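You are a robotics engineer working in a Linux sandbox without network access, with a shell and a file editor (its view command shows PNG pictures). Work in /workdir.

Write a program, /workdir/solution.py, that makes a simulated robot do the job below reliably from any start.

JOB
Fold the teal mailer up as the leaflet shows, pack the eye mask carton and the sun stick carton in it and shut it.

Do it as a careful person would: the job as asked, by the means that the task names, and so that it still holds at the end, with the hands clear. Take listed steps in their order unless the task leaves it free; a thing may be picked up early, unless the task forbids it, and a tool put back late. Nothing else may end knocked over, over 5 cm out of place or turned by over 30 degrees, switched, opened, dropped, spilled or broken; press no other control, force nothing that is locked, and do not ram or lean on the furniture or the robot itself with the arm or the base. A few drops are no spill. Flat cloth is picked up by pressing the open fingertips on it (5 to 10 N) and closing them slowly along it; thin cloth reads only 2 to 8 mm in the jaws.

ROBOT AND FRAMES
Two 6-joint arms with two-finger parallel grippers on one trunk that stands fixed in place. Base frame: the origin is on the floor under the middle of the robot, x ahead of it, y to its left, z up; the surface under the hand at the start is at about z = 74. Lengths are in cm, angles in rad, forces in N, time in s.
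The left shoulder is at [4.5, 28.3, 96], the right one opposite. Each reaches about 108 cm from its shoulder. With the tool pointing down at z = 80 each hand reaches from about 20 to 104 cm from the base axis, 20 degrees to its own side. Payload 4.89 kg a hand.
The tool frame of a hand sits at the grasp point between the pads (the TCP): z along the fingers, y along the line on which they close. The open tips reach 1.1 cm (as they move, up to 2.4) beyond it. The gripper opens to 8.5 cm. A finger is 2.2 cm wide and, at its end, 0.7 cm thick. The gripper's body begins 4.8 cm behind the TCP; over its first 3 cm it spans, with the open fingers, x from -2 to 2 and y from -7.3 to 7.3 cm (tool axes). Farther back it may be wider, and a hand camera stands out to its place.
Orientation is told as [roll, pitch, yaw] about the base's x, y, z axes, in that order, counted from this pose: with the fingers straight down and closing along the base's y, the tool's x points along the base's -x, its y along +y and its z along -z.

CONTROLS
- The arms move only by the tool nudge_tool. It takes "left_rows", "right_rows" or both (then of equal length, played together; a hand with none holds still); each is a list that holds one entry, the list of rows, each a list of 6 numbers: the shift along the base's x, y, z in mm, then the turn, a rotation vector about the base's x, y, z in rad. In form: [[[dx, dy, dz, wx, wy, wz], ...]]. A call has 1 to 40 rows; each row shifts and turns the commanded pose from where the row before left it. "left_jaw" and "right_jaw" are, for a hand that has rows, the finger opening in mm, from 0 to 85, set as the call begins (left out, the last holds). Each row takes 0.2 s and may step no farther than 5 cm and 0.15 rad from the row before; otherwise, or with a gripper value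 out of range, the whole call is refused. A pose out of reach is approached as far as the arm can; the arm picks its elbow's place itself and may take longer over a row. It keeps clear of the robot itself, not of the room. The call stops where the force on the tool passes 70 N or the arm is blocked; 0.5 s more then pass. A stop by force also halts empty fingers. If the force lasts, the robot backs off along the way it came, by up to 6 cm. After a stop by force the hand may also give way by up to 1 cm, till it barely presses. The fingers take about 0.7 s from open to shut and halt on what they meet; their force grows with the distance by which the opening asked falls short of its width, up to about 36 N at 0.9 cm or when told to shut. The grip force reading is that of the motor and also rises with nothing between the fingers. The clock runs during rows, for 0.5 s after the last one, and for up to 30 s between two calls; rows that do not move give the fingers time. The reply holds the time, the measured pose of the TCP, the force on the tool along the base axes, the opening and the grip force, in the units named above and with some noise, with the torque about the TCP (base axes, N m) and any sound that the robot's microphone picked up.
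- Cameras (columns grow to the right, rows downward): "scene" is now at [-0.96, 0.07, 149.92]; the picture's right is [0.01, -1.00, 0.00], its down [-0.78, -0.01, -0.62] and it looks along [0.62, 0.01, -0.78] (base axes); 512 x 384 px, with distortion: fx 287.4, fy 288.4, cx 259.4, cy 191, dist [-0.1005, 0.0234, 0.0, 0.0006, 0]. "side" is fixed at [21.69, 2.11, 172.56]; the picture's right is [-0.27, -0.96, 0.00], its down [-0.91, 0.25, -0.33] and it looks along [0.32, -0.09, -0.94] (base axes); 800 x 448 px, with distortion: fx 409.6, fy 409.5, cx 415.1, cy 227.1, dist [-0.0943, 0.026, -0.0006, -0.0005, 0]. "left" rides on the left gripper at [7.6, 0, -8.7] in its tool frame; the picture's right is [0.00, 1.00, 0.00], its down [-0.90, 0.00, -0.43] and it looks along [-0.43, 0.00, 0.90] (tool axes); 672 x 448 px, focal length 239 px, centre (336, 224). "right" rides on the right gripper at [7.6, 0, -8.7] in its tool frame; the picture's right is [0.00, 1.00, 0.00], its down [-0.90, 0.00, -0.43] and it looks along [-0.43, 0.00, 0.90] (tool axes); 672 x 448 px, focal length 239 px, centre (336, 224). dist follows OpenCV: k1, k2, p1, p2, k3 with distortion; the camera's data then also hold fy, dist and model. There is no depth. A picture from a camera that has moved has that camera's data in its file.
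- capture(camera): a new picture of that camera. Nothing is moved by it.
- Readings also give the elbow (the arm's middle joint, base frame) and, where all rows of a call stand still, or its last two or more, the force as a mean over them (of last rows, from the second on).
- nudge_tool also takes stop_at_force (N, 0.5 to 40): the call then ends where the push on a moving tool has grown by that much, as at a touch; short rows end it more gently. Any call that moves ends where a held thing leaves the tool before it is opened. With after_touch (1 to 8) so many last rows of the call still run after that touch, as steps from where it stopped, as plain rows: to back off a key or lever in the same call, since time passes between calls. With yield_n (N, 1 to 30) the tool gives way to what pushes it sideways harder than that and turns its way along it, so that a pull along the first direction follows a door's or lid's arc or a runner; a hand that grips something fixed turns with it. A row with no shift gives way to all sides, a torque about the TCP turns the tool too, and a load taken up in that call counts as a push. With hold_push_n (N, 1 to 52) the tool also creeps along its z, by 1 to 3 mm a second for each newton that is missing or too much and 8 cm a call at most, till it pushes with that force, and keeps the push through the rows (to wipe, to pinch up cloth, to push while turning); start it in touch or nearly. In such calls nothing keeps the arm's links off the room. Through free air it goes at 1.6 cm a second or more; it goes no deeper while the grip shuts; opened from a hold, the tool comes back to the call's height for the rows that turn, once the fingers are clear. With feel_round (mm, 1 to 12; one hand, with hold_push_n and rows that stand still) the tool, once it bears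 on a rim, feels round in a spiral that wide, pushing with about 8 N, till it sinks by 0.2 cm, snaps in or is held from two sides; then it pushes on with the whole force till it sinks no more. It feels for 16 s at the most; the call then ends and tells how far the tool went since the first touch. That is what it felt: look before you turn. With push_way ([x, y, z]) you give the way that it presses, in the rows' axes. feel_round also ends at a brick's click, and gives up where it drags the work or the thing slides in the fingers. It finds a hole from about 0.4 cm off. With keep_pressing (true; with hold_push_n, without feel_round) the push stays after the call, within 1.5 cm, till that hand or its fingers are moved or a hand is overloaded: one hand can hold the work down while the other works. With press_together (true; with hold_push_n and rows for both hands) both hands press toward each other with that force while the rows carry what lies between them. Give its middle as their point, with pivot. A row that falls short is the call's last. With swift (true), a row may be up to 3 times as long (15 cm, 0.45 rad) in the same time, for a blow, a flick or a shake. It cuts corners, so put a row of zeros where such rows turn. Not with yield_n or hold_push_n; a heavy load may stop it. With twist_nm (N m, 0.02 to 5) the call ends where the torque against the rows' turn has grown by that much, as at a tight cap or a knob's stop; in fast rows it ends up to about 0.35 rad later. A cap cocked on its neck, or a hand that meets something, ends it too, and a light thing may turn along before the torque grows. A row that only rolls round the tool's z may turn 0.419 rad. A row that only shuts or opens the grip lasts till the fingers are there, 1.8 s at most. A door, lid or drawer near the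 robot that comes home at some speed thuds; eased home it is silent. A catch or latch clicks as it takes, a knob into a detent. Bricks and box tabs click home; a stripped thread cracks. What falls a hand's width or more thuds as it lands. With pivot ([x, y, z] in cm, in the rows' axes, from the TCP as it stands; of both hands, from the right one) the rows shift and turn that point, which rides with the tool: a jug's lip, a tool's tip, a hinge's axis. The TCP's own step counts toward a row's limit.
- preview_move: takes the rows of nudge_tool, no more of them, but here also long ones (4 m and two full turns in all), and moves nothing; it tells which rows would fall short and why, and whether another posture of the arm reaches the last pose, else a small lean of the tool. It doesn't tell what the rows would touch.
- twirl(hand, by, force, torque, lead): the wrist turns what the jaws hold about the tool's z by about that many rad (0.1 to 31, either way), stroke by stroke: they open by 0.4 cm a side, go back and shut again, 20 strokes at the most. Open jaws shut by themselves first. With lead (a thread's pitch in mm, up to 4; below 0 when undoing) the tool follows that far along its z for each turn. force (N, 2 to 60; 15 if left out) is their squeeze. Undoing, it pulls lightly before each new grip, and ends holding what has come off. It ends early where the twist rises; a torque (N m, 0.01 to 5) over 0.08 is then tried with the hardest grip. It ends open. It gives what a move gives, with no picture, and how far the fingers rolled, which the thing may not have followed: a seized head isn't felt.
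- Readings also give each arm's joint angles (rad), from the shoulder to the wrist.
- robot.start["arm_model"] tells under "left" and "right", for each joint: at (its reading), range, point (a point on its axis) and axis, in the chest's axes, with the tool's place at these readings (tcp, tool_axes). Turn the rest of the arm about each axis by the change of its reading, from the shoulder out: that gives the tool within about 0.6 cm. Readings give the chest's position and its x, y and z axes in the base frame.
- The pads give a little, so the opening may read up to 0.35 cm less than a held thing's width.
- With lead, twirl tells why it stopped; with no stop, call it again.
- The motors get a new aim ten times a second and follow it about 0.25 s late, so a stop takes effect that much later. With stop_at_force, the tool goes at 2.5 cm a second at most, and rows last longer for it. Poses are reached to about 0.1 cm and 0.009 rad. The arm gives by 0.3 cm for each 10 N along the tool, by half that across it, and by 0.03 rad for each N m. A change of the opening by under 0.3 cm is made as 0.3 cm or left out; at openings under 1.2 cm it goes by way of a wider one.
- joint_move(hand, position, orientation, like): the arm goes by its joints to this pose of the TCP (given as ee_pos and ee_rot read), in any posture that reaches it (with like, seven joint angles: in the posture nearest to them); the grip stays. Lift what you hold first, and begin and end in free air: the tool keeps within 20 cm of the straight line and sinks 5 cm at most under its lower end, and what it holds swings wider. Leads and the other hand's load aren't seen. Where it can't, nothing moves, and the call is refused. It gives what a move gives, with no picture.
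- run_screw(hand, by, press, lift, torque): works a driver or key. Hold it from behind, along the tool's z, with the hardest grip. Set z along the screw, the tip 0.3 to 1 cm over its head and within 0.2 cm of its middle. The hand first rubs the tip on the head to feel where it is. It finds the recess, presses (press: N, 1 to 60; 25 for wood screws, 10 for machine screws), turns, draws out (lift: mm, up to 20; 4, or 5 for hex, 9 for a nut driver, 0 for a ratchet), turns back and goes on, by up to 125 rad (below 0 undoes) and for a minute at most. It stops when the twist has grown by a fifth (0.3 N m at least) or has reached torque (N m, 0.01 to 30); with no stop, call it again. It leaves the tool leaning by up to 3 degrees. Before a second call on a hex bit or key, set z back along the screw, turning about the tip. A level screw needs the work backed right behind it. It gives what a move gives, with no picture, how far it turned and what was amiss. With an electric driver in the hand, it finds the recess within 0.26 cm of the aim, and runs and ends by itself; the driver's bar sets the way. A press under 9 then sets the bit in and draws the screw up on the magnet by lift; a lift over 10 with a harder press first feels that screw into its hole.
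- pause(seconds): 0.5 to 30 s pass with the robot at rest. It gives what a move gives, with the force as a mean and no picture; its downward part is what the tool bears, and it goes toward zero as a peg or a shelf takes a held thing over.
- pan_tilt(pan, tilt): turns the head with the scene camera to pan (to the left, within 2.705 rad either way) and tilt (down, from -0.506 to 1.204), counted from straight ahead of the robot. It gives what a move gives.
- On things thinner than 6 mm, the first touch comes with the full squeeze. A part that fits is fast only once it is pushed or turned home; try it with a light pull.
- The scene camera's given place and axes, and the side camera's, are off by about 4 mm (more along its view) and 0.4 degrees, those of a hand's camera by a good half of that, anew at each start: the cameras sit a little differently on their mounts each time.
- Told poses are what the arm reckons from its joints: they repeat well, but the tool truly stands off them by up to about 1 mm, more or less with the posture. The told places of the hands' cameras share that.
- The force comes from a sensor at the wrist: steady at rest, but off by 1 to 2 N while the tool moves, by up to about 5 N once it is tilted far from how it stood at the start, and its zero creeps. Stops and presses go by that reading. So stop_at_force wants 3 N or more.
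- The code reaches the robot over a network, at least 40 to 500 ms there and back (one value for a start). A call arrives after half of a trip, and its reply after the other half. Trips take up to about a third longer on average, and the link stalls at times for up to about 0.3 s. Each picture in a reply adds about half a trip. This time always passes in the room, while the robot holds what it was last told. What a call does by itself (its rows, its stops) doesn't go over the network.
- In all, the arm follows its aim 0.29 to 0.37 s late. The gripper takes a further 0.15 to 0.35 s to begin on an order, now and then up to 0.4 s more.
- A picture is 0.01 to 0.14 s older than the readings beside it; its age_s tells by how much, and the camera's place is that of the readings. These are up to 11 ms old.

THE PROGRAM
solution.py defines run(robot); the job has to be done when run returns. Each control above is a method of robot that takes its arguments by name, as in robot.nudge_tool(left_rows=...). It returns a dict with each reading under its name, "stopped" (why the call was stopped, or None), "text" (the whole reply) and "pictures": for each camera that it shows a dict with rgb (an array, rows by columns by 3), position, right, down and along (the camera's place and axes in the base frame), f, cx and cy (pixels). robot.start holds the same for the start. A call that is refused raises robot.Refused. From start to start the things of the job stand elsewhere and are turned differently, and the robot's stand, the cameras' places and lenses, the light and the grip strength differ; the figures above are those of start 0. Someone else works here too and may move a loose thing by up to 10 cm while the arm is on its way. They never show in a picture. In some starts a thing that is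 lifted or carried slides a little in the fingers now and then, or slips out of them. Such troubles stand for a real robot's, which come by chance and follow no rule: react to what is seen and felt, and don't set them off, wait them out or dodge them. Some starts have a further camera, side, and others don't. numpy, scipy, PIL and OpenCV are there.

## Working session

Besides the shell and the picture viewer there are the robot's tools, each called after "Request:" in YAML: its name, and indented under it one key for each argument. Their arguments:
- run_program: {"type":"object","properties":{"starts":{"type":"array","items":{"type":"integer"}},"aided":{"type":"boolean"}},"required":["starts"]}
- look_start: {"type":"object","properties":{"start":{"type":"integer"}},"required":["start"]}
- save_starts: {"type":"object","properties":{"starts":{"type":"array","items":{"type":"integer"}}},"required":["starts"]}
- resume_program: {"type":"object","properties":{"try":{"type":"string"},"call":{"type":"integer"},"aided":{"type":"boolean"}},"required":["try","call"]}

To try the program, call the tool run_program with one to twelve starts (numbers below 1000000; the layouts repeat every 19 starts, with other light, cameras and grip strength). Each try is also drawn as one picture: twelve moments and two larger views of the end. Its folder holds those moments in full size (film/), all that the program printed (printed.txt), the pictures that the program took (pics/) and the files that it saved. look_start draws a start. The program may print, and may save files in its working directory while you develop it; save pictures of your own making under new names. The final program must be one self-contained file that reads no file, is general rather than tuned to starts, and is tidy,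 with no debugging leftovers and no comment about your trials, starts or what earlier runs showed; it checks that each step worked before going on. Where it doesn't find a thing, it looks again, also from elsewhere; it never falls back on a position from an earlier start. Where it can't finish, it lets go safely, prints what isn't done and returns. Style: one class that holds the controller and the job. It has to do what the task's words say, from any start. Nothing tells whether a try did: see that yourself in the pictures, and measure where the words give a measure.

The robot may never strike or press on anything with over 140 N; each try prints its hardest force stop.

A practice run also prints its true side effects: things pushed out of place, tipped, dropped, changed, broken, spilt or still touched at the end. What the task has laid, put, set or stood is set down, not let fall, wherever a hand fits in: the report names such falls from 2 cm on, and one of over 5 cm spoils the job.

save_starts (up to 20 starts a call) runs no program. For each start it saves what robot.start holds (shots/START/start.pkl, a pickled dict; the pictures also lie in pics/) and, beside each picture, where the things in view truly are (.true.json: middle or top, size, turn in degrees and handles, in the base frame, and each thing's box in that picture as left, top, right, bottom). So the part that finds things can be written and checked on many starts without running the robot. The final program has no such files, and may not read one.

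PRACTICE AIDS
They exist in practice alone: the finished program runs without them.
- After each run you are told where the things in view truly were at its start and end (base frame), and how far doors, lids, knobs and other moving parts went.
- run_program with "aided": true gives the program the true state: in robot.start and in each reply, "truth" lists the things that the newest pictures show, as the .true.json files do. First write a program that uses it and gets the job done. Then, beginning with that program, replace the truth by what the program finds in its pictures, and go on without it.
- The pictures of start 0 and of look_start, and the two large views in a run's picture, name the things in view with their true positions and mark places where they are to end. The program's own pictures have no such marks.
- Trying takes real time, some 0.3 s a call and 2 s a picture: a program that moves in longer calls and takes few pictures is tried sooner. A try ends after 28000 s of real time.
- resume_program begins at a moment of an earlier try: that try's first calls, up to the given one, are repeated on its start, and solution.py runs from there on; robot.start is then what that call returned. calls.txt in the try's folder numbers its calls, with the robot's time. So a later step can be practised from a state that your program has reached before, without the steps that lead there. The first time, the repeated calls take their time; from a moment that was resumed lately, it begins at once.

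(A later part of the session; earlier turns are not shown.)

```bash
cd /workdir; for s in 19 22 20; do echo "== $s"; tail -n 8 runs/038_start$s/log.txt | cut -c1-220; n=$(grep "== 4" runs/038_start$s/log.txt | sed 's/\[\([0-9]*\) .*/\1/'); awk -v n=$n '$1>n-7' runs/038_start$s/trace.txt | cut -c1-190; done
```

```text
== 19
[103 t209] == 3 fold the left ears in Fmax 4 32
[122 t255] locate 1 mis 0.00 (39.8 -0.0 74.00 -88.5) err 0.19 0.19 -0.5 B=82/81 F=84/82
[122 t255] == 4 fold the right ears in Fmax 32 3
[130 t265] locate 1 mis 0.00 (39.9 -0.5 74.00 -87.1) err 0.10 -0.16 -0.1 B=89/87 F=89/88
   call 131 STOP stopped in row 17 (right hand): the force on the tool passed its limit at 91 N (the readings are from after th
[131 t270] == 5 roll the side walls in Fmax 12 9
Stopped: stopped in row 17 (right hand): the force on the tool passed its limit at 91 N (the readings are from after the stop); the commanded pose is now the measured one. Not done: roll the side walls in; fold the wings
   call 132 STOP stopped in row 1 (right hand): the force on the tool passed its limit at 70 N (the readings are from after the
116 t246 L778 l(-2.9 0.8 0.5)F(-1 -2 30)w0.0 r(10.8 10.7 9.9)F(-0 0 -2)w0.0 | box 0.2 -0.0 1 t0 
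117 t249 L779 l(-2.9 0.8 0.5)F(-1 -2 31)w0.0 r(16.7 9.6 10.4)F(-1 0 -2)w0.0 | box 0.2 -0.0 1 t0 B=81
118 t250 L780 l(-2.9 0.8 0.5)F(-1 -2 30)w0.0 r(20.7 9.6 15.4)F(-1 0 -3)w0.0 | box 0.2 -0.0 1 t0 
119 t253 L781 l(-17.9 -2.9 14.0)F(1 1 2)w0.0 | box 0.2 -0.1 1 t0 
120 t255 L433 l(-16.8 4.0 27.6)F(0 0 0)w0.0 r(17.2 7.1 27.6)F(-0 0 -0)w0.0 | box 0.2 -0.1 1 t0 
123 t258 L786 l(-8.9 -0.3 7.2)F(0 0 1)w3.2 | box 0.2 -0.2 1 t0 
124 t259 L787 l(-8.9 0.2 1.7)F(0 0 1)w3.2 | box 0.2 -0.2 1 t0 
125 t261 L790 l(-8.9 0.2 1.7)F(0 -0 1)w0.3 | box 0.3 0.0 2 t0 LFe=87 LBe=88
126 t262 L791 l(-8.9 0.2 1.7)F(-0 0 1)w0.3 | box 0.3 0.0 2 t0 
127 t263 L810 l(-8.9 0.2 1.7)F(-1 -2 11)w0.3 | box 0.3 0.0 2 t0 
128 t264 L810 l(-8.8 0.2 1.1)F(1 -2 10)w0.3 | box 0.3 0.0 2 t0 F=88 B=87
129 t265 L811 l(-8.8 0.2 1.1)F(0 -1 6)w0.3 | box 0.3 0.0 2 t0 
131 t270 L844 r(25.1 -4.2 0.0)F(0 -8 -3)w0.0 | box -0.2 -0.1 0 t0  STOP
132 t270 L1018 l(-9.3 0.3 1.1)F(1 0 0)w1.6 | box -0.2 -0.2 0 t0 F=83 B=83 LFe=85 LBe=86 STOP
== 22
[88 t200] locate 1 mis 0.00 (39.8 -0.2 73.99 -88.3) err 0.02 0.05 -0.3 B=81/81 F=84/81
[88 t200] == 4 fold the right ears in Fmax 31 4
[97 t212] locate 1 mis 0.01 (39.9 -0.4 73.99 -87.7) err -0.02 -0.05 0.3 B=91/91 F=95/91
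[99 t214] locate 1 mis 0.00 (39.9 -0.4 73.99 -87.9) err 0.00 -0.08 0.1 B=81/81 F=84/81
[108 t225] locate 1 mis 0.01 (40.0 -0.6 73.99 -87.6) err -0.02 -0.09 -0.6 B=89/89 F=93/89
   call 109 STOP stopped in row 17 (right hand): the force on the tool passed its limit at 82 N (the readings are from after th
[109 t230] == 5 roll the side walls in Fmax 23 2
Stopped: stopped in row 17 (right hand): the force on the tool passed its limit at 82 N (the readings are from after the stop); the commanded pose is now the measured one. Not done: roll the side walls in; fold the wings
82 t191 L778 l(-3.0 0.7 0.5)F(-2 -3 29)w0.0 r(11.0 10.8 9.9)F(1 1 3)w0.0 | box 0.1 0.1 0 t0 
83 t195 L779 l(-3.0 0.7 0.5)F(-2 -3 29)w0.0 r(16.9 9.7 10.4)F(0 0 3)w0.0 | box 0.1 0.1 0 t0 B=81
84 t196 L780 l(-3.0 0.7 0.5)F(-3 -3 29)w0.0 r(20.9 9.7 15.4)F(1 1 3)w0.0 | box 0.1 0.1 0 t0 
85 t198 L781 l(-18.0 -3.0 14.0)F(-0 1 0)w0.0 r(20.8 9.7 15.4)F(0 0 3)w0.0 | box 0.1 0.1 0 t0 
86 t200 L433 l(-16.9 4.1 27.7)F(-0 -0 -0)w0.0 r(17.3 7.1 27.6)F(0 -0 -0)w0.0 | box 0.1 0.1 0 t0 
89 t203 L786 l(-9.0 -0.4 7.2)F(0 0 1)w3.2 | box 0.0 -0.0 0 t0 
90 t204 L787 l(-9.0 0.1 1.7)F(0 1 0)w3.2 | box 0.0 -0.0 0 t0 
91 t206 L790 l(-9.0 0.1 1.7)F(0 0 0)w0.3 | box 0.2 0.1 0 t0 LFe=88 LBe=88
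92 t207 L791 l(-9.0 0.1 1.7)F(0 1 0)w0.3 | box 0.2 0.1 0 t0 
93 t208 L810 l(-8.9 0.2 1.7)F(-1 -1 10)w0.3 | box 0.2 0.1 0 t0 
94 t210 L810 l(-8.9 0.2 1.6)F(-0 -4 23)w0.3 | box 0.2 0.1 0 t0 
95 t211 L810 l(-8.9 0.2 0.9)F(0 -2 16)w0.3 | box 0.2 0.1 0 t0 F=91 B=91
96 t212 L811 l(-8.9 0.2 0.9)F(2 1 5)w0.3 | box 0.2 0.1 0 t0 
98 t214 L815 l(-9.1 0.2 0.9)F(0 1 1)w3.2 | box -0.1 0.0 -0 t0 F=81 B=81 LFe=85 LBe=85
100 t216 L786 l(-9.0 -0.4 7.2)F(0 0 0)w3.2 | box -0.1 0.0 -0 t0 
101 t218 L787 l(-9.0 0.1 1.7)F(0 0 1)w3.2 | box -0.1 0.0 -0 t0 
102 t220 L790 l(-9.0 0.1 1.7)F(0 0 1)w0.3 | box 0.1 -0.0 1 t0 LFe=88 LBe=88
103 t221 L791 l(-9.0 0.1 1.8)F(-0 0 0)w0.3 | box 0.1 0.1 1 t0 
104 t222 L810 l(-9.0 0.1 1.7)F(-1 -2 11)w0.3 | box 0.1 0.1 1 t0 
105 t223 L810 l(-8.9 0.1 1.7)F(-1 -4 23)w0.3 | box 0.1 0.1 1 t0 
106 t224 L810 l(-8.9 0.2 1.0)F(0 -3 17)w0.3 | box 0.1 0.1 1 t0 F=89 B=89
107 t225 L811 l(-8.9 0.2 1.0)F(2 -1 6)w0.3 | box 0.1 0.1 1 t0 
109 t230 L844 l(-9.2 0.3 1.0)F(-0 -1 6)w0.3 r(24.7 -4.0 -0.1)F(-2 -1 0)w0.0 | box -0.2 0.0 -0 t0 LFe=90 LBe=90 STOP
110 t231 L1018 l(-9.2 0.2 1.0)F(0 0 1)w1.3 | box -0.2 0.0 -0 t0 F=81 B=81 LFe=85 LBe=85
111 t234 L1020 l(-9.2 -0.7 29.7)F(-0 1 0)w1.3 r(24.8 -4.0 -0.1)F(1 -0 5)w0.0 | box -0.2 0.0 -0 t0 
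112 t236 L1018 r(24.8 -4.0 -0.0)F(0 -2 8)w1.0 | box -0.2 0.0 -0 t0 
113 t238 L1020 r(29.3 -3.8 29.9)F(0 0 2)w1.0 | box -0.2 0.0 -0 t0 
== 20
[98 t213] locate 1 mis 0.03 (50.1 -2.0 73.93 -88.3) err 0.08 -0.04 -0.3 B=91/88 F=94/90
[100 t215] locate 1 mis 0.00 (50.1 -2.1 73.93 -88.3) err 0.08 -0.13 -0.3 B=83/80 F=84/81
[109 t226] locate 1 mis 0.03 (50.1 -2.3 73.93 -88.1) err 0.01 -0.00 -0.1 B=91/89 F=94/90
[111 t229] locate 1 mis 0.00 (50.1 -2.4 73.93 -88.2) err 0.08 -0.06 -0.2 B=83/80 F=84/81
[121 t240] locate 1 mis 0.01 (50.1 -2.5 73.93 -88.3) err 0.07 -0.12 -0.3 B=88/86 F=90/87
   call 122 STOP stopped in row 17 (right hand): the force on the tool passed its limit at 70 N (the readings are from after th
[122 t244] == 5 roll the side walls in Fmax 25 2
Stopped: stopped in row 17 (right hand): the force on the tool passed its limit at 70 N (the readings are from after the stop); the commanded pose is now the measured one. Not done: roll the side walls in; fold the wings
83 t192 L778 l(-2.9 0.6 0.5)F(-1 -2 28)w0.0 r(10.9 10.7 10.0)F(-2 -0 0)w0.0 | box 0.1 0.1 0 t0 
84 t196 L779 l(-2.9 0.6 0.5)F(-2 -2 29)w0.0 r(16.9 9.6 10.5)F(-3 -0 0)w0.0 | box 0.1 0.1 0 t0 B=80
85 t197 L780 l(-2.9 0.6 0.5)F(-1 -1 28)w0.0 r(20.8 9.6 15.5)F(-2 -0 -0)w0.0 | box 0.1 0.1 0 t0 
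86 t199 L781 l(-18.0 -3.1 14.1)F(1 0 -1)w0.0 r(20.8 9.6 15.4)F(-3 -1 -0)w0.0 | box 0.1 0.1 0 t0 
87 t201 L433 l(-16.9 3.9 27.7)F(1 1 0)w0.0 r(17.3 7.0 27.8)F(0 0 0)w0.0 | box 0.1 0.1 0 t0 
90 t205 L786 l(-8.9 -0.5 7.2)F(-0 0 1)w3.2 | box 0.0 0.0 0 t0 
91 t206 L787 l(-8.9 0.1 1.8)F(0 0 2)w3.2 | box 0.0 0.0 0 t0 
92 t208 L790 l(-8.9 0.1 1.8)F(1 1 0)w0.3 | box 0.2 -0.0 0 t0 LFe=88 LBe=88
93 t209 L791 l(-8.9 0.1 1.8)F(0 1 1)w0.3 | box 0.2 -0.0 0 t0 
94 t210 L810 l(-8.9 0.1 1.8)F(-0 -1 10)w0.3 | box 0.2 -0.0 0 t0 
95 t211 L810 l(-8.9 0.1 1.7)F(-0 -4 24)w0.3 | box 0.2 -0.0 0 t0 
96 t212 L810 l(-8.8 0.1 1.0)F(1 -3 18)w0.3 | box 0.2 -0.0 0 t0 F=90 B=88
97 t213 L811 l(-8.9 0.1 1.0)F(1 1 4)w0.3 | box 0.1 -0.1 0 t0 
99 t215 L815 l(-9.0 0.1 0.9)F(-0 1 2)w3.2 | box -0.0 -0.1 0 t0 F=81 B=80 LFe=86 LBe=84
101 t217 L786 l(-9.0 -0.5 7.2)F(1 1 0)w3.2 | box -0.1 -0.1 0 t0 
102 t219 L787 l(-8.9 0.0 1.8)F(1 1 1)w3.2 | box -0.1 -0.1 0 t0 
103 t221 L790 l(-8.9 0.0 1.8)F(1 1 1)w0.3 | box 0.2 0.0 0 t0 LFe=87 LBe=88
104 t222 L791 l(-8.9 0.0 1.8)F(1 0 1)w0.3 | box 0.2 0.0 0 t0 
105 t223 L810 l(-8.9 0.0 1.8)F(-0 -2 11)w0.3 | box 0.2 0.0 0 t0 
106 t224 L810 l(-8.8 0.1 1.7)F(0 -4 23)w0.3 | box 0.2 0.0 0 t0 
107 t225 L810 l(-8.8 0.1 1.0)F(1 -3 18)w0.3 | box 0.2 0.0 0 t0 F=90 B=89
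108 t226 L811 l(-8.9 0.1 1.0)F(3 -0 6)w0.3 | box 0.2 0.0 0 t0 
110 t229 L815 l(-9.0 0.1 1.0)F(1 0 0)w3.2 | box -0.0 -0.1 0 t0 F=81 B=80 LFe=86 LBe=84
112 t231 L786 l(-9.0 -0.5 7.2)F(0 1 0)w3.2 | box -0.1 -0.1 0 t0 
113 t232 L787 l(-9.0 0.1 1.7)F(1 0 0)w3.2 | box -0.1 -0.1 0 t0 
114 t234 L790 l(-9.0 0.1 1.7)F(1 1 1)w0.3 | box 0.1 0.0 0 t0 LFe=88 LBe=88
115 t235 L791 l(-9.0 0.1 1.8)F(1 0 0)w0.3 | box 0.1 0.0 0 t0 
116 t236 L810 l(-8.9 0.1 1.7)F(0 1 10)w0.3 | box 0.1 0.0 0 t0 
117 t237 L810 l(-8.9 0.1 1.7)F(1 -5 22)w0.3 | box 0.1 0.0 0 t0 LFe=90 LBe=90
118 t238 L810 l(-8.8 0.1 1.5)F(1 -2 24)w0.3 | box 0.1 0.0 0 t0 F=84 B=83
119 t239 L810 l(-8.8 0.1 1.3)F(-0 -2 23)w0.3 | box 0.1 0.0 0 t0 F=86 B=85
120 t240 L811 l(-8.9 0.1 1.2)F(2 1 3)w0.3 | box 0.0 -0.1 0 t0 
122 t244 L844 l(-9.1 0.0 1.2)F(0 -1 3)w0.3 r(24.6 -4.1 -0.4)F(-2 -0 0)w0.0 | box -0.1 -0.2 0 t0  STOP
123 t246 L1018 l(-9.1 -0.0 1.2)F(1 0 1)w1.3 r(24.6 -4.1 -0.4)F(-1 -3 0)w0.0 | box -0.1 -0.2 0 t0 F=81 B=80 LFe=86 LBe=84
124 t249 L1020 l(-9.1 -0.9 29.6)F(1 0 -0)w1.3 r(24.6 -4.1 -0.4)F(-1 -3 1)w0.0 | box -0.1 -0.2 0 t0 
125 t250 L1018 r(24.7 -4.2 -0.3)F(-1 -4 4)w1.0 | box -0.1 -0.2 0 t0 
126 t253 L1020 r(29.4 -4.1 30.0)F(-2 -1 -0)w1.0 | box -0.1 -0.2 0 t0 
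```

```bash
cd /workdir && for s in 24 27 28 31 32 35 21; do echo "== $s"; sed -n '/== 3/,$p' runs/038_start$s/log.txt | grep -v "heard\|STOP\|picked" | sed 's/locate 1 mis//' | cut -c1-130; done
```

```text
== 24
[79 t174] == 3 fold the left ears in Fmax 6 27
[98 t222]  0.01 (54.2 -0.1 73.95 -88.8) err -0.01 -0.17 0.2 B=81/80 F=84/81
[98 t222] == 4 fold the right ears in Fmax 28 3
[107 t234]  0.00 (54.2 -0.4 73.95 -89.1) err 0.01 -0.29 -0.1 B=90/89 F=93/91
[151 t319]  0.00 (62.2 0.0 73.95 -88.8) err 0.19 -0.18 0.2 B=91/89 F=92/90
[151 t319] == 5 roll the side walls in Fmax 19 15
[186 t416]  0.05 (62.1 -0.2 73.95 -88.4) err 0.12 -0.10 0.6 lid=-32/-28 tuck=54/49 Lw=98/96 Rw=102/99
[186 t416] == 6 fold the wings and the tuck flap Fmax 6 5
[198 t442]  0.05 (62.2 -0.2 73.95 -88.0) err 0.08 -0.13 -0.0 lid=-33/-28
[198 t442] packed eye mask carton True [61.7 -0.1 75.2]
[198 t442] == 7 pack the eye mask carton Fmax 2 1
[210 t467]  0.06 (62.2 -0.2 73.95 -87.6) err 0.07 -0.15 0.4 lid=-33/-28
[210 t467] packed sun stick carton True [61.8 -0.8 77. ]
[210 t467] == 8 pack the sun stick carton Fmax 1 1
[226 t508]  0.00 (63.4 -0.3 73.95 -87.4) err 0.14 -0.04 -0.4 lid=54/53 tuck=37/42
[242 t553]  0.00 (64.9 -0.5 73.95 -87.0) err 0.10 -0.04 -0.0 lid=54/53 tuck=39/42
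[242 t553] == 9 shut the lid Fmax 15 15
Stopped: the fold does not look as it should. Not done: shut the lid
== 27
[103 t229] == 3 fold the left ears in Fmax 2 31
[122 t281]  0.00 (44.7 -0.0 74.00 -88.2) err -0.01 0.19 -0.2 B=81/81 F=85/82
[122 t281] == 4 fold the right ears in Fmax 29 5
[130 t293]  0.00 (44.7 -0.2 74.00 -88.4) err 0.00 -0.03 0.6 B=87/86 F=89/88
[174 t386]  0.00 (52.9 0.2 74.00 -88.0) err 0.14 -0.05 0.0 B=90/89 F=92/89
[174 t386] == 5 roll the side walls in Fmax 11 11
[209 t489]  0.05 (52.9 0.0 74.00 -87.6) err 0.12 0.02 0.4 lid=-31/-28 tuck=52/49 Lw=97/99 Rw=101/98
[209 t489] == 6 fold the wings and the tuck flap Fmax 6 5
[221 t516]  0.03 (53.2 -0.0 74.00 -87.2) err 0.20 -0.00 -0.2 lid=-31/-28
[221 t516] packed eye mask carton True [52.7  0.2 75.2]
[221 t516] == 7 pack the eye mask carton Fmax 1 2
[235 t546]  0.06 (53.2 -0.1 74.00 -87.2) err 0.15 -0.06 -0.2 lid=-31/-28
[235 t546] packed sun stick carton True [52.8 -0.7 77. ]
[235 t546] == 8 pack the sun stick carton Fmax 1 2
[251 t590] locate 0 mis 0.35 (53.2 -0.1 74.00 -87.2) err -1.05 0.04 -0.2 lid=-31/53 tuck=52/42
[251 t590]  0.10 (54.3 -0.2 74.00 -87.4) err 0.12 -0.05 -0.4 lid=71/53 tuck=-21/42
[267 t638] locate 0 mis 0.37 (54.3 -0.2 74.00 -87.4) err -1.08 0.35 -0.4 lid=71/53 tuck=-21/42
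[267 t638]  0.00 (55.5 -0.4 74.00 -87.6) err 0.15 0.06 -0.6 lid=55/53 tuck=33/42
[267 t638] == 9 shut the lid Fmax 15 16
Stopped: the fold does not look as it should. Not done: shut the lid
== 28
[69 t162] == 3 fold the left ears in Fmax 2 26
[88 t212]  0.00 (59.4 -2.2 73.98 -88.6) err 0.03 -0.12 0.4 B=81/81 F=84/81
[88 t212] == 4 fold the right ears in Fmax 26 4
[97 t225]  0.01 (59.4 -2.4 73.98 -88.9) err 0.05 -0.10 0.1 B=87/87 F=92/88
[141 t314]  0.01 (64.6 0.1 73.98 -88.7) err 0.10 -0.02 0.3 B=89/89 F=92/89
[141 t314] == 5 roll the side walls in Fmax 21 15
[176 t414]  0.04 (64.7 0.1 73.98 -88.5) err 0.11 -0.09 0.5 lid=-27/-28 tuck=49/48 Lw=103/96 Rw=104/99
[176 t414] == 6 fold the wings and the tuck flap Fmax 5 4
[188 t443]  0.04 (64.9 0.1 73.98 -88.1) err 0.14 -0.04 -0.1 lid=-27/-28
[188 t443] packed eye mask carton True [64.4  0.4 75.2]
[188 t443] == 7 pack the eye mask carton Fmax 1 1
[200 t470]  0.05 (64.9 0.1 73.98 -88.2) err 0.12 0.01 -0.2 lid=-27/-28
[200 t470] packed sun stick carton True [64.8 -0.4 77. ]
[200 t470] == 8 pack the sun stick carton Fmax 1 1
[216 t512]  0.00 (64.8 0.1 73.98 -87.9) err -0.00 -0.03 0.1 lid=87/92 tuck=89/88
[216 t512] == 9 shut the lid Fmax 14 5
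The mailer is folded, packed and shut.
== 31
[81 t181] == 3 fold the left ears in Fmax 3 27
[100 t231]  0.00 (54.5 -0.1 73.96 -89.0) err 0.01 0.05 -0.0 B=80/80 F=84/81
[100 t231] == 4 fold the right ears in Fmax 27 3
[109 t243]  0.01 (54.6 -0.2 73.96 -89.1) err 0.06 -0.00 -0.1 B=89/89 F=93/90
[153 t333]  0.00 (62.2 0.1 73.96 -89.1) err 0.20 0.01 -0.1 B=90/89 F=91/90
[153 t333] == 5 roll the side walls in Fmax 21 19
[188 t432]  0.04 (62.3 -0.0 73.96 -88.9) err 0.16 -0.01 0.1 lid=-29/-28 tuck=52/48 Lw=101/97 Rw=100/97
[188 t432] == 6 fold the wings and the tuck flap Fmax 5 5
[200 t457]  0.03 (62.5 -0.1 73.96 -87.9) err 0.11 -0.01 0.1 lid=-30/-28
[200 t457] packed eye mask carton True [62.2  0.3 75.2]
[200 t457] == 7 pack the eye mask carton Fmax 1 1
[212 t486]  0.05 (62.5 -0.1 73.96 -88.0) err 0.12 -0.02 0.0 lid=-30/-28
[212 t486] packed sun stick carton True [62.5 -0.1 77. ]
[212 t486] == 8 pack the sun stick carton Fmax 1 2
[228 t528]  0.00 (63.9 -0.3 73.96 -87.8) err 0.13 0.11 0.2 lid=55/53 tuck=39/44
[244 t571] locate 0 mis 0.34 (63.9 -0.3 73.96 -87.8) err -1.37 0.31 0.2 lid=55/53 tuck=39/44
[244 t571]  0.00 (65.4 -0.5 73.96 -87.8) err 0.06 0.07 0.2 lid=55/53 tuck=41/44
[244 t571] == 9 shut the lid Fmax 14 15
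Stopped: the fold does not look as it should. Not done: shut the lid
== 32
[79 t162] == 3 fold the left ears in Fmax 3 32
[98 t207]  0.00 (39.8 -2.4 74.03 -88.2) err 0.09 0.08 -0.2 B=80/80 F=85/82
[98 t207] == 4 fold the right ears in Fmax 29 4
[107 t218]  0.02 (39.7 -2.6 74.03 -88.6) err 0.04 -0.13 0.4 B=89/89 F=95/91
[109 t220]  0.00 (39.7 -2.6 74.03 -88.5) err 0.03 -0.15 0.5 B=81/81 F=85/82
[118 t230]  0.02 (39.7 -2.9 74.03 -88.8) err 0.06 -0.22 0.2 B=89/89 F=94/91
[162 t313]  0.00 (47.8 0.0 74.03 -88.4) err 0.41 0.02 0.6 B=90/89 F=92/91
[162 t313] == 5 roll the side walls in Fmax 20 17
[197 t406]  0.05 (47.6 -0.2 74.03 -88.6) err 0.32 -0.03 0.4 lid=-27/-28 tuck=48/49 Lw=100/96 Rw=107/97
[197 t406] == 6 fold the wings and the tuck flap Fmax 7 5
[206 t417]  0.05 (47.6 -0.2 74.03 -88.7) err 0.29 0.00 0.3 lid=-27/-28
[206 t417] packed eye mask carton False [44.3 28.2 74.9]
[221 t442]  0.06 (47.9 -0.2 74.03 -88.9) err 0.26 -0.09 0.1 lid=-27/-28
[221 t442] packed eye mask carton True [47.3  0.4 75.2]
[221 t442] == 7 pack the eye mask carton Fmax 13 3
[233 t468]  0.06 (47.9 -0.2 74.03 -89.2) err 0.26 -0.06 -0.2 lid=-28/-28
[233 t468] packed sun stick carton True [47.6 -0.7 77. ]
[233 t468] == 8 pack the sun stick carton Fmax 1 2
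[250 t508]  0.00 (47.4 -0.1 74.03 -89.2) err 0.09 -0.10 -0.2 lid=79/92 tuck=97/88
[250 t508] == 9 shut the lid Fmax 19 12
The mailer is folded, packed and shut.
== 35
[88 t189] == 3 fold the left ears in Fmax 3 27
[107 t236]  0.00 (54.7 -0.9 74.02 -88.7) err 0.01 -0.22 0.3 B=82/80 F=84/81
[107 t236] == 4 fold the right ears in Fmax 26 2
[116 t247]  0.00 (54.8 -1.3 74.02 -88.2) err 0.05 -0.27 -0.2 B=88/86 F=91/88
[160 t332]  0.00 (62.2 0.1 74.02 -88.4) err 0.07 -0.16 -0.4 B=90/89 F=92/89
[160 t332] == 5 roll the side walls in Fmax 10 15
[195 t428]  0.04 (62.3 -0.2 74.02 -88.5) err 0.05 -0.19 -0.5 lid=-29/-28 tuck=49/48 Lw=102/97 Rw=101/98
[195 t428] == 6 fold the wings and the tuck flap Fmax 4 4
[207 t452]  0.06 (62.5 -0.3 74.02 -87.9) err 0.12 -0.15 0.1 lid=-30/-28
[207 t452] packed eye mask carton True [61.9  0.3 75.2]
[207 t452] == 7 pack the eye mask carton Fmax 2 1
[219 t476]  0.06 (62.5 -0.3 74.02 -87.8) err 0.13 -0.15 0.2 lid=-30/-28
[219 t476] packed sun stick carton True [62.2 -0.4 77. ]
[219 t476] == 8 pack the sun stick carton Fmax 1 3
[235 t515]  0.00 (62.5 -0.3 74.02 -87.9) err 0.09 -0.17 0.1 lid=79/92 tuck=93/88
[235 t515] == 9 shut the lid Fmax 13 7
The mailer is folded, packed and shut.
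== 21
[69 t160] == 3 fold the left ears in Fmax 3 29
[88 t209]  0.00 (45.0 -1.8 73.97 -89.0) err 0.07 0.00 -0.0 B=81/81 F=85/82
[88 t209] == 4 fold the right ears in Fmax 29 4
[97 t222]  0.01 (45.0 -2.0 73.97 -88.7) err 0.11 -0.11 0.3 B=90/90 F=95/91
[99 t225]  0.00 (45.0 -2.0 73.97 -88.8) err 0.12 -0.11 0.2 B=81/81 F=85/82
[108 t237]  0.03 (45.0 -2.3 73.97 -88.6) err 0.09 -0.06 0.4 B=88/88 F=94/90
[152 t327]  0.01 (53.0 0.3 73.97 -88.5) err 0.16 0.05 0.5 B=89/89 F=92/90
[152 t327] == 5 roll the side walls in Fmax 22 13
[187 t426]  0.00 (53.0 0.2 73.97 -88.3) err 0.15 0.04 0.7 lid=-29/-28 tuck=135/48 Lw=102/97 Rw=99/96
[222 t526]  0.00 (53.2 0.2 73.97 -88.0) err 0.14 -0.02 -0.0 lid=-29/-28 tuck=40/36 Lw=104/100 Rw=103/100
[222 t526] == 6 fold the wings and the tuck flap Fmax 28 25
[234 t550]  0.00 (53.6 0.1 73.97 -87.4) err 0.23 0.04 0.6 lid=-29/-28
[234 t550] packed eye mask carton True [53.4  0.2 75.2]
[234 t550] == 7 pack the eye mask carton Fmax 1 1
[246 t575]  0.00 (53.6 0.1 73.97 -87.4) err 0.16 0.03 0.6 lid=-29/-28
[246 t575] packed sun stick carton True [53.3 -0.1 77. ]
[246 t575] == 8 pack the sun stick carton Fmax 1 1
[262 t617]  0.00 (53.5 0.1 73.97 -87.6) err 0.01 -0.03 0.4 lid=80/92 tuck=94/88
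[262 t617] == 9 shut the lid Fmax 14 7
The mailer is folded, packed and shut.
```

```bash
cd /workdir && for s in 24 28; do echo "== $s"; n=$(grep "== 8" runs/038_start$s/log.txt | sed 's/\[\([0-9]*\) .*/\1/'); awk -v n=$n '$1>n && $1<n+15' runs/038_start$s/trace.txt | cut -c1-190; done
```

```text
== 24
211 t470 L991 l(-8.7 -1.7 8.0)F(-3 -2 1)w0.0 | box -0.1 -0.1 -0 t0 
212 t472 L992 l(-8.7 -1.8 6.4)F(-3 -6 14)w0.0 | box -0.1 -0.1 -0 t0 Lt=88 Li=91
213 t477 L994 l(-8.7 -1.7 6.4)F(-3 -5 13)w0.0 r(-1.1 15.1 16.8)F(0 0 0)w4.2 | box -0.1 -0.1 -0 t0 
214 t481 L995 l(-8.7 -1.7 6.4)F(-3 -5 14)w0.0 r(-1.1 -1.7 13.4)F(-0 -0 2)w4.2 | box -0.1 -0.1 -0 t0 B=91 lid=32 tuck=65
215 t485 L996 l(-8.7 -1.7 6.4)F(-2 -5 14)w0.0 r(-1.1 -2.4 9.0)F(1 1 4)w4.2 | box -0.1 0.0 -0 t0 lid=65 tuck=54 Lw=103
216 t487 L998 l(-17.2 -3.7 13.4)F(-2 -2 1)w0.0 r(-1.1 -2.4 8.9)F(1 -0 3)w4.2 | box -0.1 0.0 -0 t0 Lw=96
217 t489 L999 l(-17.3 -3.8 13.3)F(-3 -2 1)w0.0 r(-1.1 -2.6 6.5)F(1 2 5)w4.3 | box -0.2 -0.4 -0 t0 lid=86 tuck=46
218 t493 L1000 l(-17.3 -3.8 13.3)F(-3 -2 1)w0.0 r(-1.1 -2.6 6.4)F(0 2 5)w4.3 | box -0.2 -0.5 -0 t0 
219 t494 L1001 l(-17.3 -3.8 13.3)F(-2 -2 1)w0.0 r(-1.1 -2.7 10.8)F(0 -0 -0)w4.1 | box -0.2 -0.5 -0 t0 lid=51
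220 t496 L1002 l(-17.3 -3.8 13.3)F(-3 -2 1)w0.0 r(-0.1 -3.0 8.4)F(-0 0 2)w0.0 | box 0.1 1.1 1 t0 lid=75 tuck=49 Ri=96
221 t498 L1003 l(-17.3 -3.8 13.4)F(-3 -2 1)w0.0 r(-0.1 -3.1 6.5)F(2 -3 14)w0.0 | box 0.1 1.1 1 t0 lid=87 tuck=35
222 t502 L1004 l(-17.3 -3.8 13.4)F(-2 -2 1)w0.0 r(-0.1 -3.1 6.4)F(2 -3 13)w0.0 | box 0.1 1.1 1 t0 
223 t504 L1005 l(-17.3 -3.7 13.3)F(-3 -3 1)w0.0 r(-0.1 -3.1 13.9)F(-1 -0 0)w0.0 | box 0.1 1.1 1 t0 lid=53 tuck=42
224 t508 L433 l(-17.0 4.0 27.9)F(-0 -1 -1)w0.0 r(17.2 6.7 27.9)F(-0 -0 0)w0.0 | box 0.1 1.1 1 t0 
== 28
201 t474 L991 l(-8.9 -1.6 8.1)F(-1 -0 0)w0.0 | box 0.0 -0.1 0 t0 
202 t475 L992 l(-8.9 -1.5 6.4)F(-1 -3 13)w0.0 | box 0.0 -0.1 0 t0 
203 t480 L994 l(-8.9 -1.5 6.4)F(-1 -2 13)w0.0 r(-1.2 14.2 17.4)F(0 -0 0)w4.2 | box 0.0 -0.1 0 t0 
204 t484 L995 l(-8.9 -1.5 6.4)F(-1 -1 12)w0.0 r(-1.2 -1.4 13.3)F(1 0 0)w4.2 | box 0.0 -0.1 0 t0 B=91 lid=31 tuck=69
205 t488 L996 l(-9.0 -1.5 6.3)F(-2 -1 11)w0.0 r(-1.2 -2.1 9.1)F(-1 1 4)w4.2 | box 0.0 -0.1 0 t0 lid=64 tuck=104
206 t490 L998 l(-17.3 -3.6 13.3)F(-0 0 -0)w0.0 r(-1.2 -2.1 9.0)F(2 -0 5)w4.2 | box 0.0 -0.1 0 t0 
207 t492 L999 r(-1.2 -2.5 6.4)F(1 0 4)w4.2 | box 0.0 -0.1 0 t0 lid=92 tuck=88
208 t496 L1000 r(-1.2 -2.5 6.4)F(1 0 4)w4.2 | box 0.0 -0.1 0 t0 
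209 t498 L1001 r(-1.2 -2.5 10.8)F(1 -1 -1)w4.2 | box 0.0 -0.1 0 t0 
210 t500 L1002 r(-0.2 -2.9 8.3)F(-0 -0 0)w0.0 | box 0.0 -0.1 0 t0 
211 t502 L1003 r(-0.2 -2.9 5.9)F(-0 0 -0)w0.0 | box 0.0 -0.1 0 t0 
212 t507 L1004 | box 0.0 -0.1 0 t0 
213 t509 L1005 r(-0.2 -2.9 13.9)F(0 1 -1)w0.0 | box 0.0 -0.1 0 t0 
214 t512 L433 l(-17.0 4.0 27.9)F(0 -0 -0)w0.0 r(17.1 7.2 27.9)F(-0 -0 -0)w0.0 | box 0.0 -0.1 0 t0 
```

```bash
cd /workdir && sed -n 205,216p runs/038_start24/calls.txt | cut -c1-300; for s in 24 27 31 28 32 35 21; do echo "== $s $(grep -c STOP runs/038_start$s/log.txt) stops"; n=$(grep "== 8" runs/038_start$s/log.txt | sed 's/\[\([0-9]*\) .*/\1/'); awk -v n=$n '$1>n+2 && $1<n+6' runs/038_start$s/trace.txt | sed 's/ l([^ ]* [^ ]* [^ ]* [^ ]* [^ ]*//' | cut -c1-190; done; grep STOP runs/038_start24/log.txt
```

```text
205 459.0 s nudge_tool
206 461.0 s nudge_tool
207 463.1 s nudge_tool
208 467.1 s nudge_tool
209 467.2 s capture
210 467.5 s capture
211 470.3 s nudge_tool
212 471.9 s nudge_tool
213 476.8 s nudge_tool
214 480.6 s nudge_tool
215 485.4 s nudge_tool
216 486.9 s nudge_tool
== 24 2 stops
213 t477 L994 r(-1.1 15.1 16.8)F(0 0 0)w4.2 | box -0.1 -0.1 -0 t0 
214 t481 L995 r(-1.1 -1.7 13.4)F(-0 -0 2)w4.2 | box -0.1 -0.1 -0 t0 B=91 lid=32 tuck=65
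215 t485 L996 r(-1.1 -2.4 9.0)F(1 1 4)w4.2 | box -0.1 0.0 -0 t0 lid=65 tuck=54 Lw=103
== 27 3 stops
238 t556 L994 r(-1.0 14.7 17.0)F(0 1 1)w4.2 | box -0.1 -0.1 -1 t0 
239 t560 L995 r(-1.0 -1.7 13.3)F(0 1 1)w4.2 | box -0.1 -0.1 -1 t0 B=91 lid=33 tuck=64
240 t565 L996 r(-1.0 -2.4 9.0)F(0 2 5)w4.3 | box -0.1 -0.0 0 t0 lid=64 tuck=54 Lw=112
== 31 2 stops
215 t496 L994 r(-1.1 14.9 17.0)F(-0 0 0)w4.2 | box -0.0 -0.1 -0 t0 
216 t499 L995 r(-1.1 -1.4 13.4)F(-0 0 2)w4.2 | box -0.0 -0.1 -0 t0 B=91 lid=31 tuck=69 Lt=88 Li=91
217 t504 L996 r(-1.1 -2.2 9.0)F(1 -1 5)w4.2 | box -0.0 -0.1 -0 t0 lid=64 tuck=58 Lw=102
== 28 2 stops
203 t480 L994 r(-1.2 14.2 17.4)F(0 -0 0)w4.2 | box 0.0 -0.1 0 t0 
204 t484 L995 r(-1.2 -1.4 13.3)F(1 0 0)w4.2 | box 0.0 -0.1 0 t0 B=91 lid=31 tuck=69
205 t488 L996 r(-1.2 -2.1 9.1)F(-1 1 4)w4.2 | box 0.0 -0.1 0 t0 lid=64 tuck=104
== 32 4 stops
236 t477 L994 r(-0.9 14.3 17.0)F(0 1 1)w4.2 | box -0.1 -0.3 0 t0 
237 t480 L995 r(-0.9 -1.4 13.1)F(-1 1 2)w4.3 | box -0.1 -0.3 0 t0 B=91 lid=33 tuck=70
238 t485 L996 r(-0.9 -2.1 9.1)F(0 1 12)w4.3 | box -0.1 -0.3 0 t0 F=89 lid=63 tuck=104 Lw=99
== 35 3 stops
222 t485 L994 r(-1.2 14.6 17.2)F(-0 0 1)w4.2 | box -0.2 -0.1 -0 t0 
223 t488 L995 r(-1.2 -1.5 13.4)F(-1 1 2)w4.2 | box -0.2 -0.1 -0 t0 B=91 lid=32 tuck=66
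224 t493 L996 r(-1.3 -2.2 9.1)F(-1 4 6)w4.3 | box -0.3 -0.1 -0 t0 lid=63 tuck=104 Lw=108
== 21 2 stops
249 t585 L994 r(-1.3 14.4 17.2)F(0 0 -0)w4.2 | box 0.0 -0.1 -1 t0 
250 t589 L995 r(-1.3 -1.6 13.4)F(-0 1 1)w4.2 | box 0.0 -0.1 -1 t0 B=91 lid=33 tuck=64
251 t594 L996 r(-1.2 -2.4 9.1)F(1 3 6)w4.2 | box 0.0 -0.1 -1 t0 lid=64 tuck=104
   call 43 STOP stopped in row 1 (left hand): the held thing left the tool; the commanded pose is now the measured one
   call 60 STOP stopped in row 3 (left hand): the held thing left the tool; the commanded pose is now the measured one
```

```bash
cd /workdir && for s in 24 32; do echo == $s; grep L433 runs/038_start$s/trace.txt | cut -c1-100; done; n=$(grep "== 5" runs/038_start24/log.txt | sed 's/\[\([0-9]*\) .*/\1/'); awk -v n=$n '$1>n-46 && $1<n+36' runs/038_start24/trace.txt | cut -c1-170
```

```text
== 24
22 t40 L433 l(-17.0 3.5 27.6)F(-1 -0 -1)w0.0 r(17.0 7.4 27.6)F(0 -0 -0)w0.0 | box 0.0 0.4 -2 t0 
33 t54 L433 l(-17.0 3.5 27.5)F(-0 0 0)w0.0 r(17.0 7.5 27.5)F(0 -0 -0)w0.0 | box -0.2 -0.0 0 t0 
45 t82 L433 l(-17.0 3.6 27.6)F(-1 0 -1)w0.0 r(16.9 7.5 27.7)F(1 0 -0)w0.0 | box -0.2 -0.0 0 t0 
62 t136 L433 l(-17.0 3.6 27.7)F(-1 -0 -0)w0.0 r(17.0 7.5 27.6)F(0 -0 -0)w0.0 | box -0.1 0.2 1 t0 
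77 t174 L433 l(-17.0 3.8 27.6)F(-0 -0 -1)w0.0 r(17.2 7.1 27.6)F(0 -1 -0)w0.0 | box -0.2 0.1 -0 t0 
96 t222 L433 l(-17.0 3.8 27.6)F(-1 -0 -1)w0.0 r(17.2 7.1 27.7)F(-1 -0 -0)w0.0 | box -0.1 0.0 -0 t0 
149 t319 L433 l(-17.0 3.6 27.9)F(-1 -1 -0)w0.0 r(17.1 7.2 27.8)F(0 -0 0)w0.0 | box -0.1 0.0 0 t0 
184 t416 L433 l(-16.8 3.7 27.9)F(-0 -0 -1)w0.0 r(17.1 7.1 27.8)F(0 -0 -0)w0.0 | box 0.1 -0.2 -0 t0 
196 t442 L433 l(-16.9 3.8 27.9)F(-1 -1 -0)w0.0 r(17.2 7.0 27.8)F(-0 -0 0)w0.0 | box -0.1 -0.0 0 t0 
208 t467 L433 l(-16.9 3.8 27.8)F(-1 -1 -1)w0.0 r(17.3 6.9 27.8)F(0 -0 0)w0.0 | box -0.1 -0.1 0 t0 
224 t508 L433 l(-17.0 4.0 27.9)F(-0 -1 -1)w0.0 r(17.2 6.7 27.9)F(-0 -0 0)w0.0 | box 0.1 1.1 1 t0 
240 t553 L433 l(-17.0 4.1 27.9)F(-1 -1 -0)w0.0 r(17.2 6.7 28.0)F(-0 -0 0)w0.0 | box 0.2 1.3 0 t0 
== 32
22 t38 L433 l(-17.0 3.6 27.7)F(0 -0 -0)w0.0 r(17.1 7.2 27.6)F(-1 1 0)w0.0 | box 0.1 0.3 -2 t0 
33 t51 L433 l(-16.9 3.6 27.5)F(-0 -1 -1)w0.0 r(17.1 7.3 27.6)F(-1 1 0)w0.0 | box -0.1 -0.0 0 t0 
45 t77 L433 l(-16.9 3.7 27.6)F(-0 -0 0)w0.0 r(17.1 7.2 27.6)F(-1 2 -1)w0.0 | box -0.1 -0.1 0 t0 
62 t127 L433 l(-17.0 3.8 27.6)F(-0 -0 -0)w0.0 r(17.2 7.2 27.6)F(-1 2 -0)w0.0 | box -0.1 0.1 1 t0 
77 t162 L433 l(-16.9 4.0 27.7)F(0 -1 -1)w0.0 r(17.3 7.0 27.6)F(-0 1 -0)w0.0 | box 0.0 -0.0 0 t0 
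96 t207 L433 l(-16.9 3.9 27.7)F(0 -0 -0)w0.0 r(17.3 6.9 27.7)F(-1 1 -1)w0.0 | box 0.2 -0.0 0 t0 
160 t313 L433 l(-16.9 3.7 27.9)F(0 -0 -0)w0.0 r(17.3 7.1 27.8)F(-1 1 0)w0.0 | box 0.2 -0.2 -0 t0 
195 t406 L433 l(-16.8 3.8 27.8)F(1 0 -0)w0.0 r(17.3 7.0 27.8)F(-1 1 0)w0.0 | box 0.2 -0.5 -1 t0 
204 t417 L433 l(-16.9 3.9 27.6)F(-0 1 -1)w0.0 r(17.1 7.1 27.6)F(-2 2 -0)w0.0 | box -0.0 -0.3 -0 t0 
219 t442 L433 l(-17.0 3.8 27.7)F(0 -1 -0)w0.0 r(17.2 7.2 27.5)F(-0 2 1)w0.0 | box -0.1 0.0 -0 t0 
231 t468 L433 l(-17.0 3.7 27.7)F(1 -0 0)w0.0 r(17.3 7.2 27.7)F(-1 1 -1)w0.0 | box -0.1 -0.3 -0 t0 
248 t508 L433 l(-17.0 3.8 27.7)F(0 -1 -0)w0.0 r(17.1 7.4 27.5)F(-1 2 -0)w0.0 | box -0.2 -0.6 0 t0 
106 t234 L811 l(-9.0 0.1 0.9)F(0 -1 2)w0.3 | box 0.0 0.0 -0 t0 
108 t239 L844 r(24.4 -3.7 -1.4)F(1 0 0)w0.0 | box -0.3 -0.0 0 t0 
109 t242 L845 r(15.4 -3.7 8.2)F(2 0 -1)w0.0 | box -0.3 -0.0 0 t0 LBe=90 Ro=52 Rt=8 Ri=8 RFe=87
110 t246 L846 r(14.0 -0.2 9.6)F(2 -0 0)w0.0 | box -0.3 0.1 0 t0 Ro=63 Rt=6 Ri=5
111 t248 L847 r(12.3 -0.2 9.2)F(2 -0 -0)w4.0 | box -0.3 0.1 0 t0 Ro=81 RFe=89 RBe=88
112 t250 L848 r(8.1 -0.2 5.4)F(-0 1 3)w4.0 | box -0.4 0.1 0 t0 Ro=90 Rt=84 Ri=10
113 t252 L850 r(8.1 -0.3 1.9)F(-2 0 2)w4.0 | box -0.4 0.1 0 t0 Rt=99 Ri=52
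114 t254 L852 r(8.1 -0.3 2.0)F(-2 -0 0)w2.6 | box -0.3 0.1 0 t0 Ri=60
115 t256 L852 l(-9.2 -0.0 0.9)F(3 -0 2)w0.3 r(8.5 -0.3 2.1)F(-3 -0 1)w1.9 | box -0.1 0.1 0 t0 Rt=86 Ri=80
116 t258 L852 l(-9.3 -0.1 0.9)F(2 -0 2)w0.3 r(9.0 -0.3 2.2)F(-3 -0 2)w1.0 | box -0.1 -0.0 0 t0 LBe=87 Rt=71 Ri=109
117 t259 L853 r(9.0 -0.3 2.0)F(0 -4 15)w1.0 | box -0.1 -0.0 0 t0 Rt=80 Ri=100 click
118 t262 L854 r(9.0 -0.3 2.0)F(-0 -0 0)w3.0 | box -0.2 -0.0 0 t0 
119 t263 L855 r(9.1 -0.8 8.2)F(-0 0 -0)w3.0 | box -0.2 -0.0 0 t0 
120 t265 L856 r(9.1 -0.8 7.4)F(0 0 0)w0.0 | box -0.2 -0.0 0 t0 
121 t266 L857 r(9.0 -0.8 6.3)F(0 -2 9)w0.0 | box -0.2 -0.0 0 t0 Ri=98
122 t267 L858 r(9.0 -0.8 8.6)F(-1 -0 -0)w0.0 | box -0.2 -0.0 0 t0 
123 t269 L786 l(-9.3 -0.1 0.9)F(1 -1 3)w0.3 r(9.1 -3.0 8.5)F(-0 -0 0)w3.2 | box -0.3 -0.0 0 t0 LBe=89
124 t270 L787 l(-9.3 -0.1 0.9)F(-0 -1 3)w0.3 r(9.0 -1.6 3.1)F(-0 -1 1)w3.2 | box -0.3 -0.0 0 t0 
125 t272 L790 l(-9.2 -0.1 0.9)F(2 -1 3)w0.3 r(8.9 -1.6 3.1)F(-3 0 1)w1.0 | box -0.2 -0.0 0 t0 Rt=82
126 t273 L791 r(8.9 -1.6 3.1)F(-3 -0 1)w1.0 | box -0.2 -0.0 0 t0 
127 t274 L796 l(-9.2 -0.1 0.9)F(1 -1 3)w0.3 r(8.9 -1.6 3.1)F(-3 -1 5)w1.0 | box -0.2 -0.0 0 t0 
128 t276 L823 l(-9.3 -0.1 0.8)F(-0 -1 -1)w3.0 r(8.9 -1.6 3.1)F(-1 -1 5)w1.0 | box -0.2 -0.0 0 t0 LFe=87 LBe=84
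129 t278 L825 l(-18.3 -1.9 12.6)F(-0 -0 -1)w3.0 r(9.0 -1.6 3.1)F(-1 -1 5)w1.0 | box -0.1 -0.0 0 t0 
130 t282 L844 l(-24.5 -3.4 -1.4)F(-2 -2 1)w0.0 r(9.0 -1.6 3.1)F(0 -2 6)w1.0 | box -0.1 -0.0 0 t0 
131 t286 L845 l(-15.5 -3.4 8.3)F(-4 -2 -0)w0.0 r(9.0 -1.6 3.1)F(1 -1 5)w1.0 | box -0.1 -0.0 0 t1 Lo=53 Lt=8 Li=7
132 t289 L846 l(-14.0 -0.4 9.6)F(-4 -2 0)w0.0 r(9.0 -1.5 3.1)F(-0 -1 6)w1.0 | box -0.1 0.1 0 t1 Lo=65 Lt=6 Li=5
133 t291 L847 l(-12.3 -0.3 9.3)F(-3 -2 0)w4.0 r(9.0 -1.5 3.1)F(0 -1 6)w1.0 | box -0.1 0.1 0 t1 Lo=83 LFe=89
134 t293 L848 l(-8.1 -0.4 5.5)F(-2 -0 1)w4.0 r(9.0 -1.5 3.1)F(-2 -1 4)w1.0 | box -0.1 0.1 0 t0 Lo=90 Lt=83 Li=10 LBe=90
135 t295 L850 l(-8.1 -0.4 2.0)F(0 -1 1)w4.0 r(9.0 -1.5 3.1)F(-0 -1 5)w1.0 | box -0.1 0.1 0 t0 Lt=99 Li=48
136 t297 L852 l(-8.2 -0.4 2.1)F(-3 0 -1)w2.7 r(9.0 -1.5 3.1)F(1 -1 5)w1.0 | box -0.1 0.1 0 t0 Li=57
137 t299 L852 l(-8.6 -0.5 2.2)F(-1 0 -0)w2.0 r(9.0 -1.5 3.1)F(1 -1 5)w1.0 | box -0.1 0.1 0 t0 Lt=86 Li=80
138 t301 L852 l(-9.1 -0.5 2.2)F(-2 -1 2)w0.9 r(9.0 -1.5 3.1)F(1 -1 5)w1.0 | box -0.1 0.1 0 t0 Lt=73 Li=108
139 t302 L853 l(-9.1 -0.5 2.1)F(-4 -4 15)w1.0 r(9.0 -1.5 3.1)F(1 0 5)w1.0 | box -0.1 0.1 0 t0 Lt=80 Li=100 click
140 t304 L854 l(-9.1 -0.5 2.1)F(-0 -0 -1)w3.0 r(9.0 -1.5 3.1)F(1 -1 5)w1.0 | box -0.1 0.1 0 t0 
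141 t306 L855 l(-9.0 -0.9 8.2)F(-1 -1 -1)w3.0 r(9.0 -1.5 3.1)F(1 -1 5)w1.0 | box -0.1 0.1 0 t0 
142 t307 L856 l(-8.9 -0.9 7.4)F(0 -1 -1)w0.0 r(9.0 -1.5 3.1)F(0 -1 5)w1.0 | box -0.1 0.1 0 t0 
143 t308 L857 l(-8.9 -0.9 6.3)F(-1 -2 6)w0.0 r(9.0 -1.5 3.1)F(0 -0 4)w1.0 | box -0.1 0.1 0 t0 Lt=84 Li=95
144 t309 L858 l(-9.0 -1.0 8.7)F(-1 -1 -1)w0.0 r(9.0 -1.5 3.1)F(1 -0 4)w1.0 | box -0.1 0.1 0 t0 
145 t310 L870 l(-18.0 -1.0 11.7)F(-1 -1 -1)w0.0 r(9.0 -1.5 3.1)F(1 -0 4)w1.0 | box -0.1 0.1 0 t0 
146 t313 L872 r(8.6 6.2 3.1)F(1 -2 6)w1.0 | box -0.5 7.8 0 t0 
147 t315 L823 r(9.0 -1.6 3.1)F(-1 -0 0)w3.0 | box -0.1 0.0 0 t0 
148 t317 L825 r(18.0 -4.1 12.8)F(-0 -0 1)w3.0 | box -0.1 0.0 0 t0 
149 t319 L433 l(-17.0 3.6 27.9)F(-1 -1 -0)w0.0 r(17.1 7.2 27.8)F(0 -0 0)w0.0 | box -0.1 0.0 0 t0 
152 t322 L786 r(9.0 -3.0 8.5)F(-0 -0 1)w3.2 | box -0.2 -0.2 -0 t0 
153 t323 L787 r(9.0 -1.6 3.2)F(-0 -0 1)w3.2 | box -0.2 -0.2 -0 t0 
154 t325 L790 r(9.0 -1.5 3.2)F(-0 -0 1)w1.0 | box -0.1 -0.2 -0 t0 
155 t326 L791 r(9.0 -1.5 3.2)F(-0 -0 0)w1.0 | box -0.1 -0.2 -0 t0 
156 t327 L796 r(9.0 -1.6 3.1)F(0 -1 5)w1.0 | box -0.1 -0.2 -0 t0 
157 t334 L888 l(-9.6 9.1 9.4)F(-3 -3 4)w5.0 r(9.0 -1.6 3.1)F(-1 -0 5)w1.0 | box -0.1 -0.2 -0 t0 
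158 t338 L889 l(-4.7 4.3 9.4)F(-5 -4 2)w5.0 r(9.0 -1.6 3.1)F(1 0 5)w1.0 | box -0.1 -0.2 -0 t0 lid=-0 Lw=144
159 t340 L890 l(-5.0 4.2 9.5)F(-3 -4 2)w1.3 r(9.0 -1.6 3.1)F(0 -0 5)w1.0 | box -0.1 -0.2 -0 t0 Lw=165
160 t347 L891 l(-5.0 4.3 9.5)F(-3 -4 2)w1.3 r(9.0 -1.6 3.1)F(-0 -0 5)w1.0 | box -0.1 -0.2 -0 t0 
161 t351 L892 l(-14.5 4.4 11.4)F(-2 -3 2)w5.0 r(9.0 -1.6 3.1)F(-0 0 5)w1.0 | box -0.1 -0.2 -0 t0 Lw=96
162 t355 L893 l(-17.0 -3.1 14.2)F(-1 -1 -2)w5.0 r(9.0 -1.6 3.1)F(0 -0 5)w1.0 | box -0.1 -0.2 -0 t0 
163 t357 L823 r(9.0 -1.6 3.2)F(-0 0 0)w3.0 | box -0.1 -0.2 -0 t0 
164 t359 L825 r(18.0 -4.1 12.7)F(-0 -0 1)w3.0 | box -0.1 -0.2 -0 t0 
165 t360 L786 l(-8.9 -3.1 8.5)F(-0 -1 -1)w3.2 | box -0.1 -0.2 -0 t0 
166 t362 L787 l(-8.9 -1.7 3.1)F(-1 -1 -2)w3.2 | box -0.1 -0.2 -0 t0 
167 t364 L790 l(-8.9 -1.7 3.1)F(-1 -1 -2)w1.0 | box 0.1 -0.2 -0 t0 
168 t365 L791 l(-8.9 -1.7 3.1)F(-1 -1 -2)w1.0 | box 0.0 -0.2 -0 t0 
169 t366 L796 l(-8.9 -1.7 3.1)F(-1 -2 2)w1.0 | box 0.1 -0.2 -0 t0 
170 t373 L888 r(9.6 9.3 9.4)F(1 1 -1)w5.0 | box 0.1 -0.2 -0 t0 
171 t377 L889 r(4.8 4.4 9.4)F(3 1 -0)w5.0 | box 0.0 -0.2 -0 t0 Rw=144
172 t378 L890 r(5.1 4.4 9.5)F(2 1 -0)w1.1 | box 0.0 -0.2 -0 t0 Rw=167
173 t385 L891 | box 0.0 -0.2 -0 t0 
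174 t389 L892 r(14.6 4.6 11.3)F(1 1 -0)w5.0 | box 0.1 -0.2 -0 t0 Rw=99
175 t393 L893 r(17.0 -3.0 14.2)F(0 0 -0)w5.0 | box 0.1 -0.2 -0 t0 
176 t398 L907 r(2.3 5.3 23.5)F(1 -0 -0)w4.0 | box 0.1 -0.2 -0 t0 
177 t399 L908 r(2.4 5.1 18.8)F(1 0 1)w4.0 | box 0.1 -0.2 -0 t0 
178 t401 L909 r(2.4 5.1 18.7)F(-0 -0 0)w0.3 | box 0.1 -0.2 -0 t0 
179 t405 L910 l(-8.9 -1.6 3.1)F(1 0 3)w1.0 r(2.5 9.3 16.6)F(-1 -1 0)w0.3 | box 0.1 -0.1 -0 t0 lid=-34 tuck=59
180 t407 L911 r(2.5 9.4 16.8)F(0 0 -0)w4.0 | box 0.1 -0.2 -0 t0 lid=-28 tuck=49
181 t410 L912 l(-8.9 -1.7 3.1)F(0 -2 4)w1.0 r(17.0 3.0 26.2)F(-1 -0 0)w4.0 | box 0.1 -0.2 -0 t0 
182 t412 L823 l(-8.9 -1.7 3.1)F(-0 -1 -2)w3.0 | box 0.1 -0.2 -0 t0 
183 t414 L825 l(-17.9 -4.2 12.7)F(-0 -0 -2)w3.0 | box 0.1 -0.2 -0 t0 
184 t416 L433 l(-16.8 3.7 27.9)F(-0 -0 -1)w0.0 r(17.1 7.1 27.8)F(0 -0 -0)w0.0 | box 0.1 -0.2 -0 t0 
```

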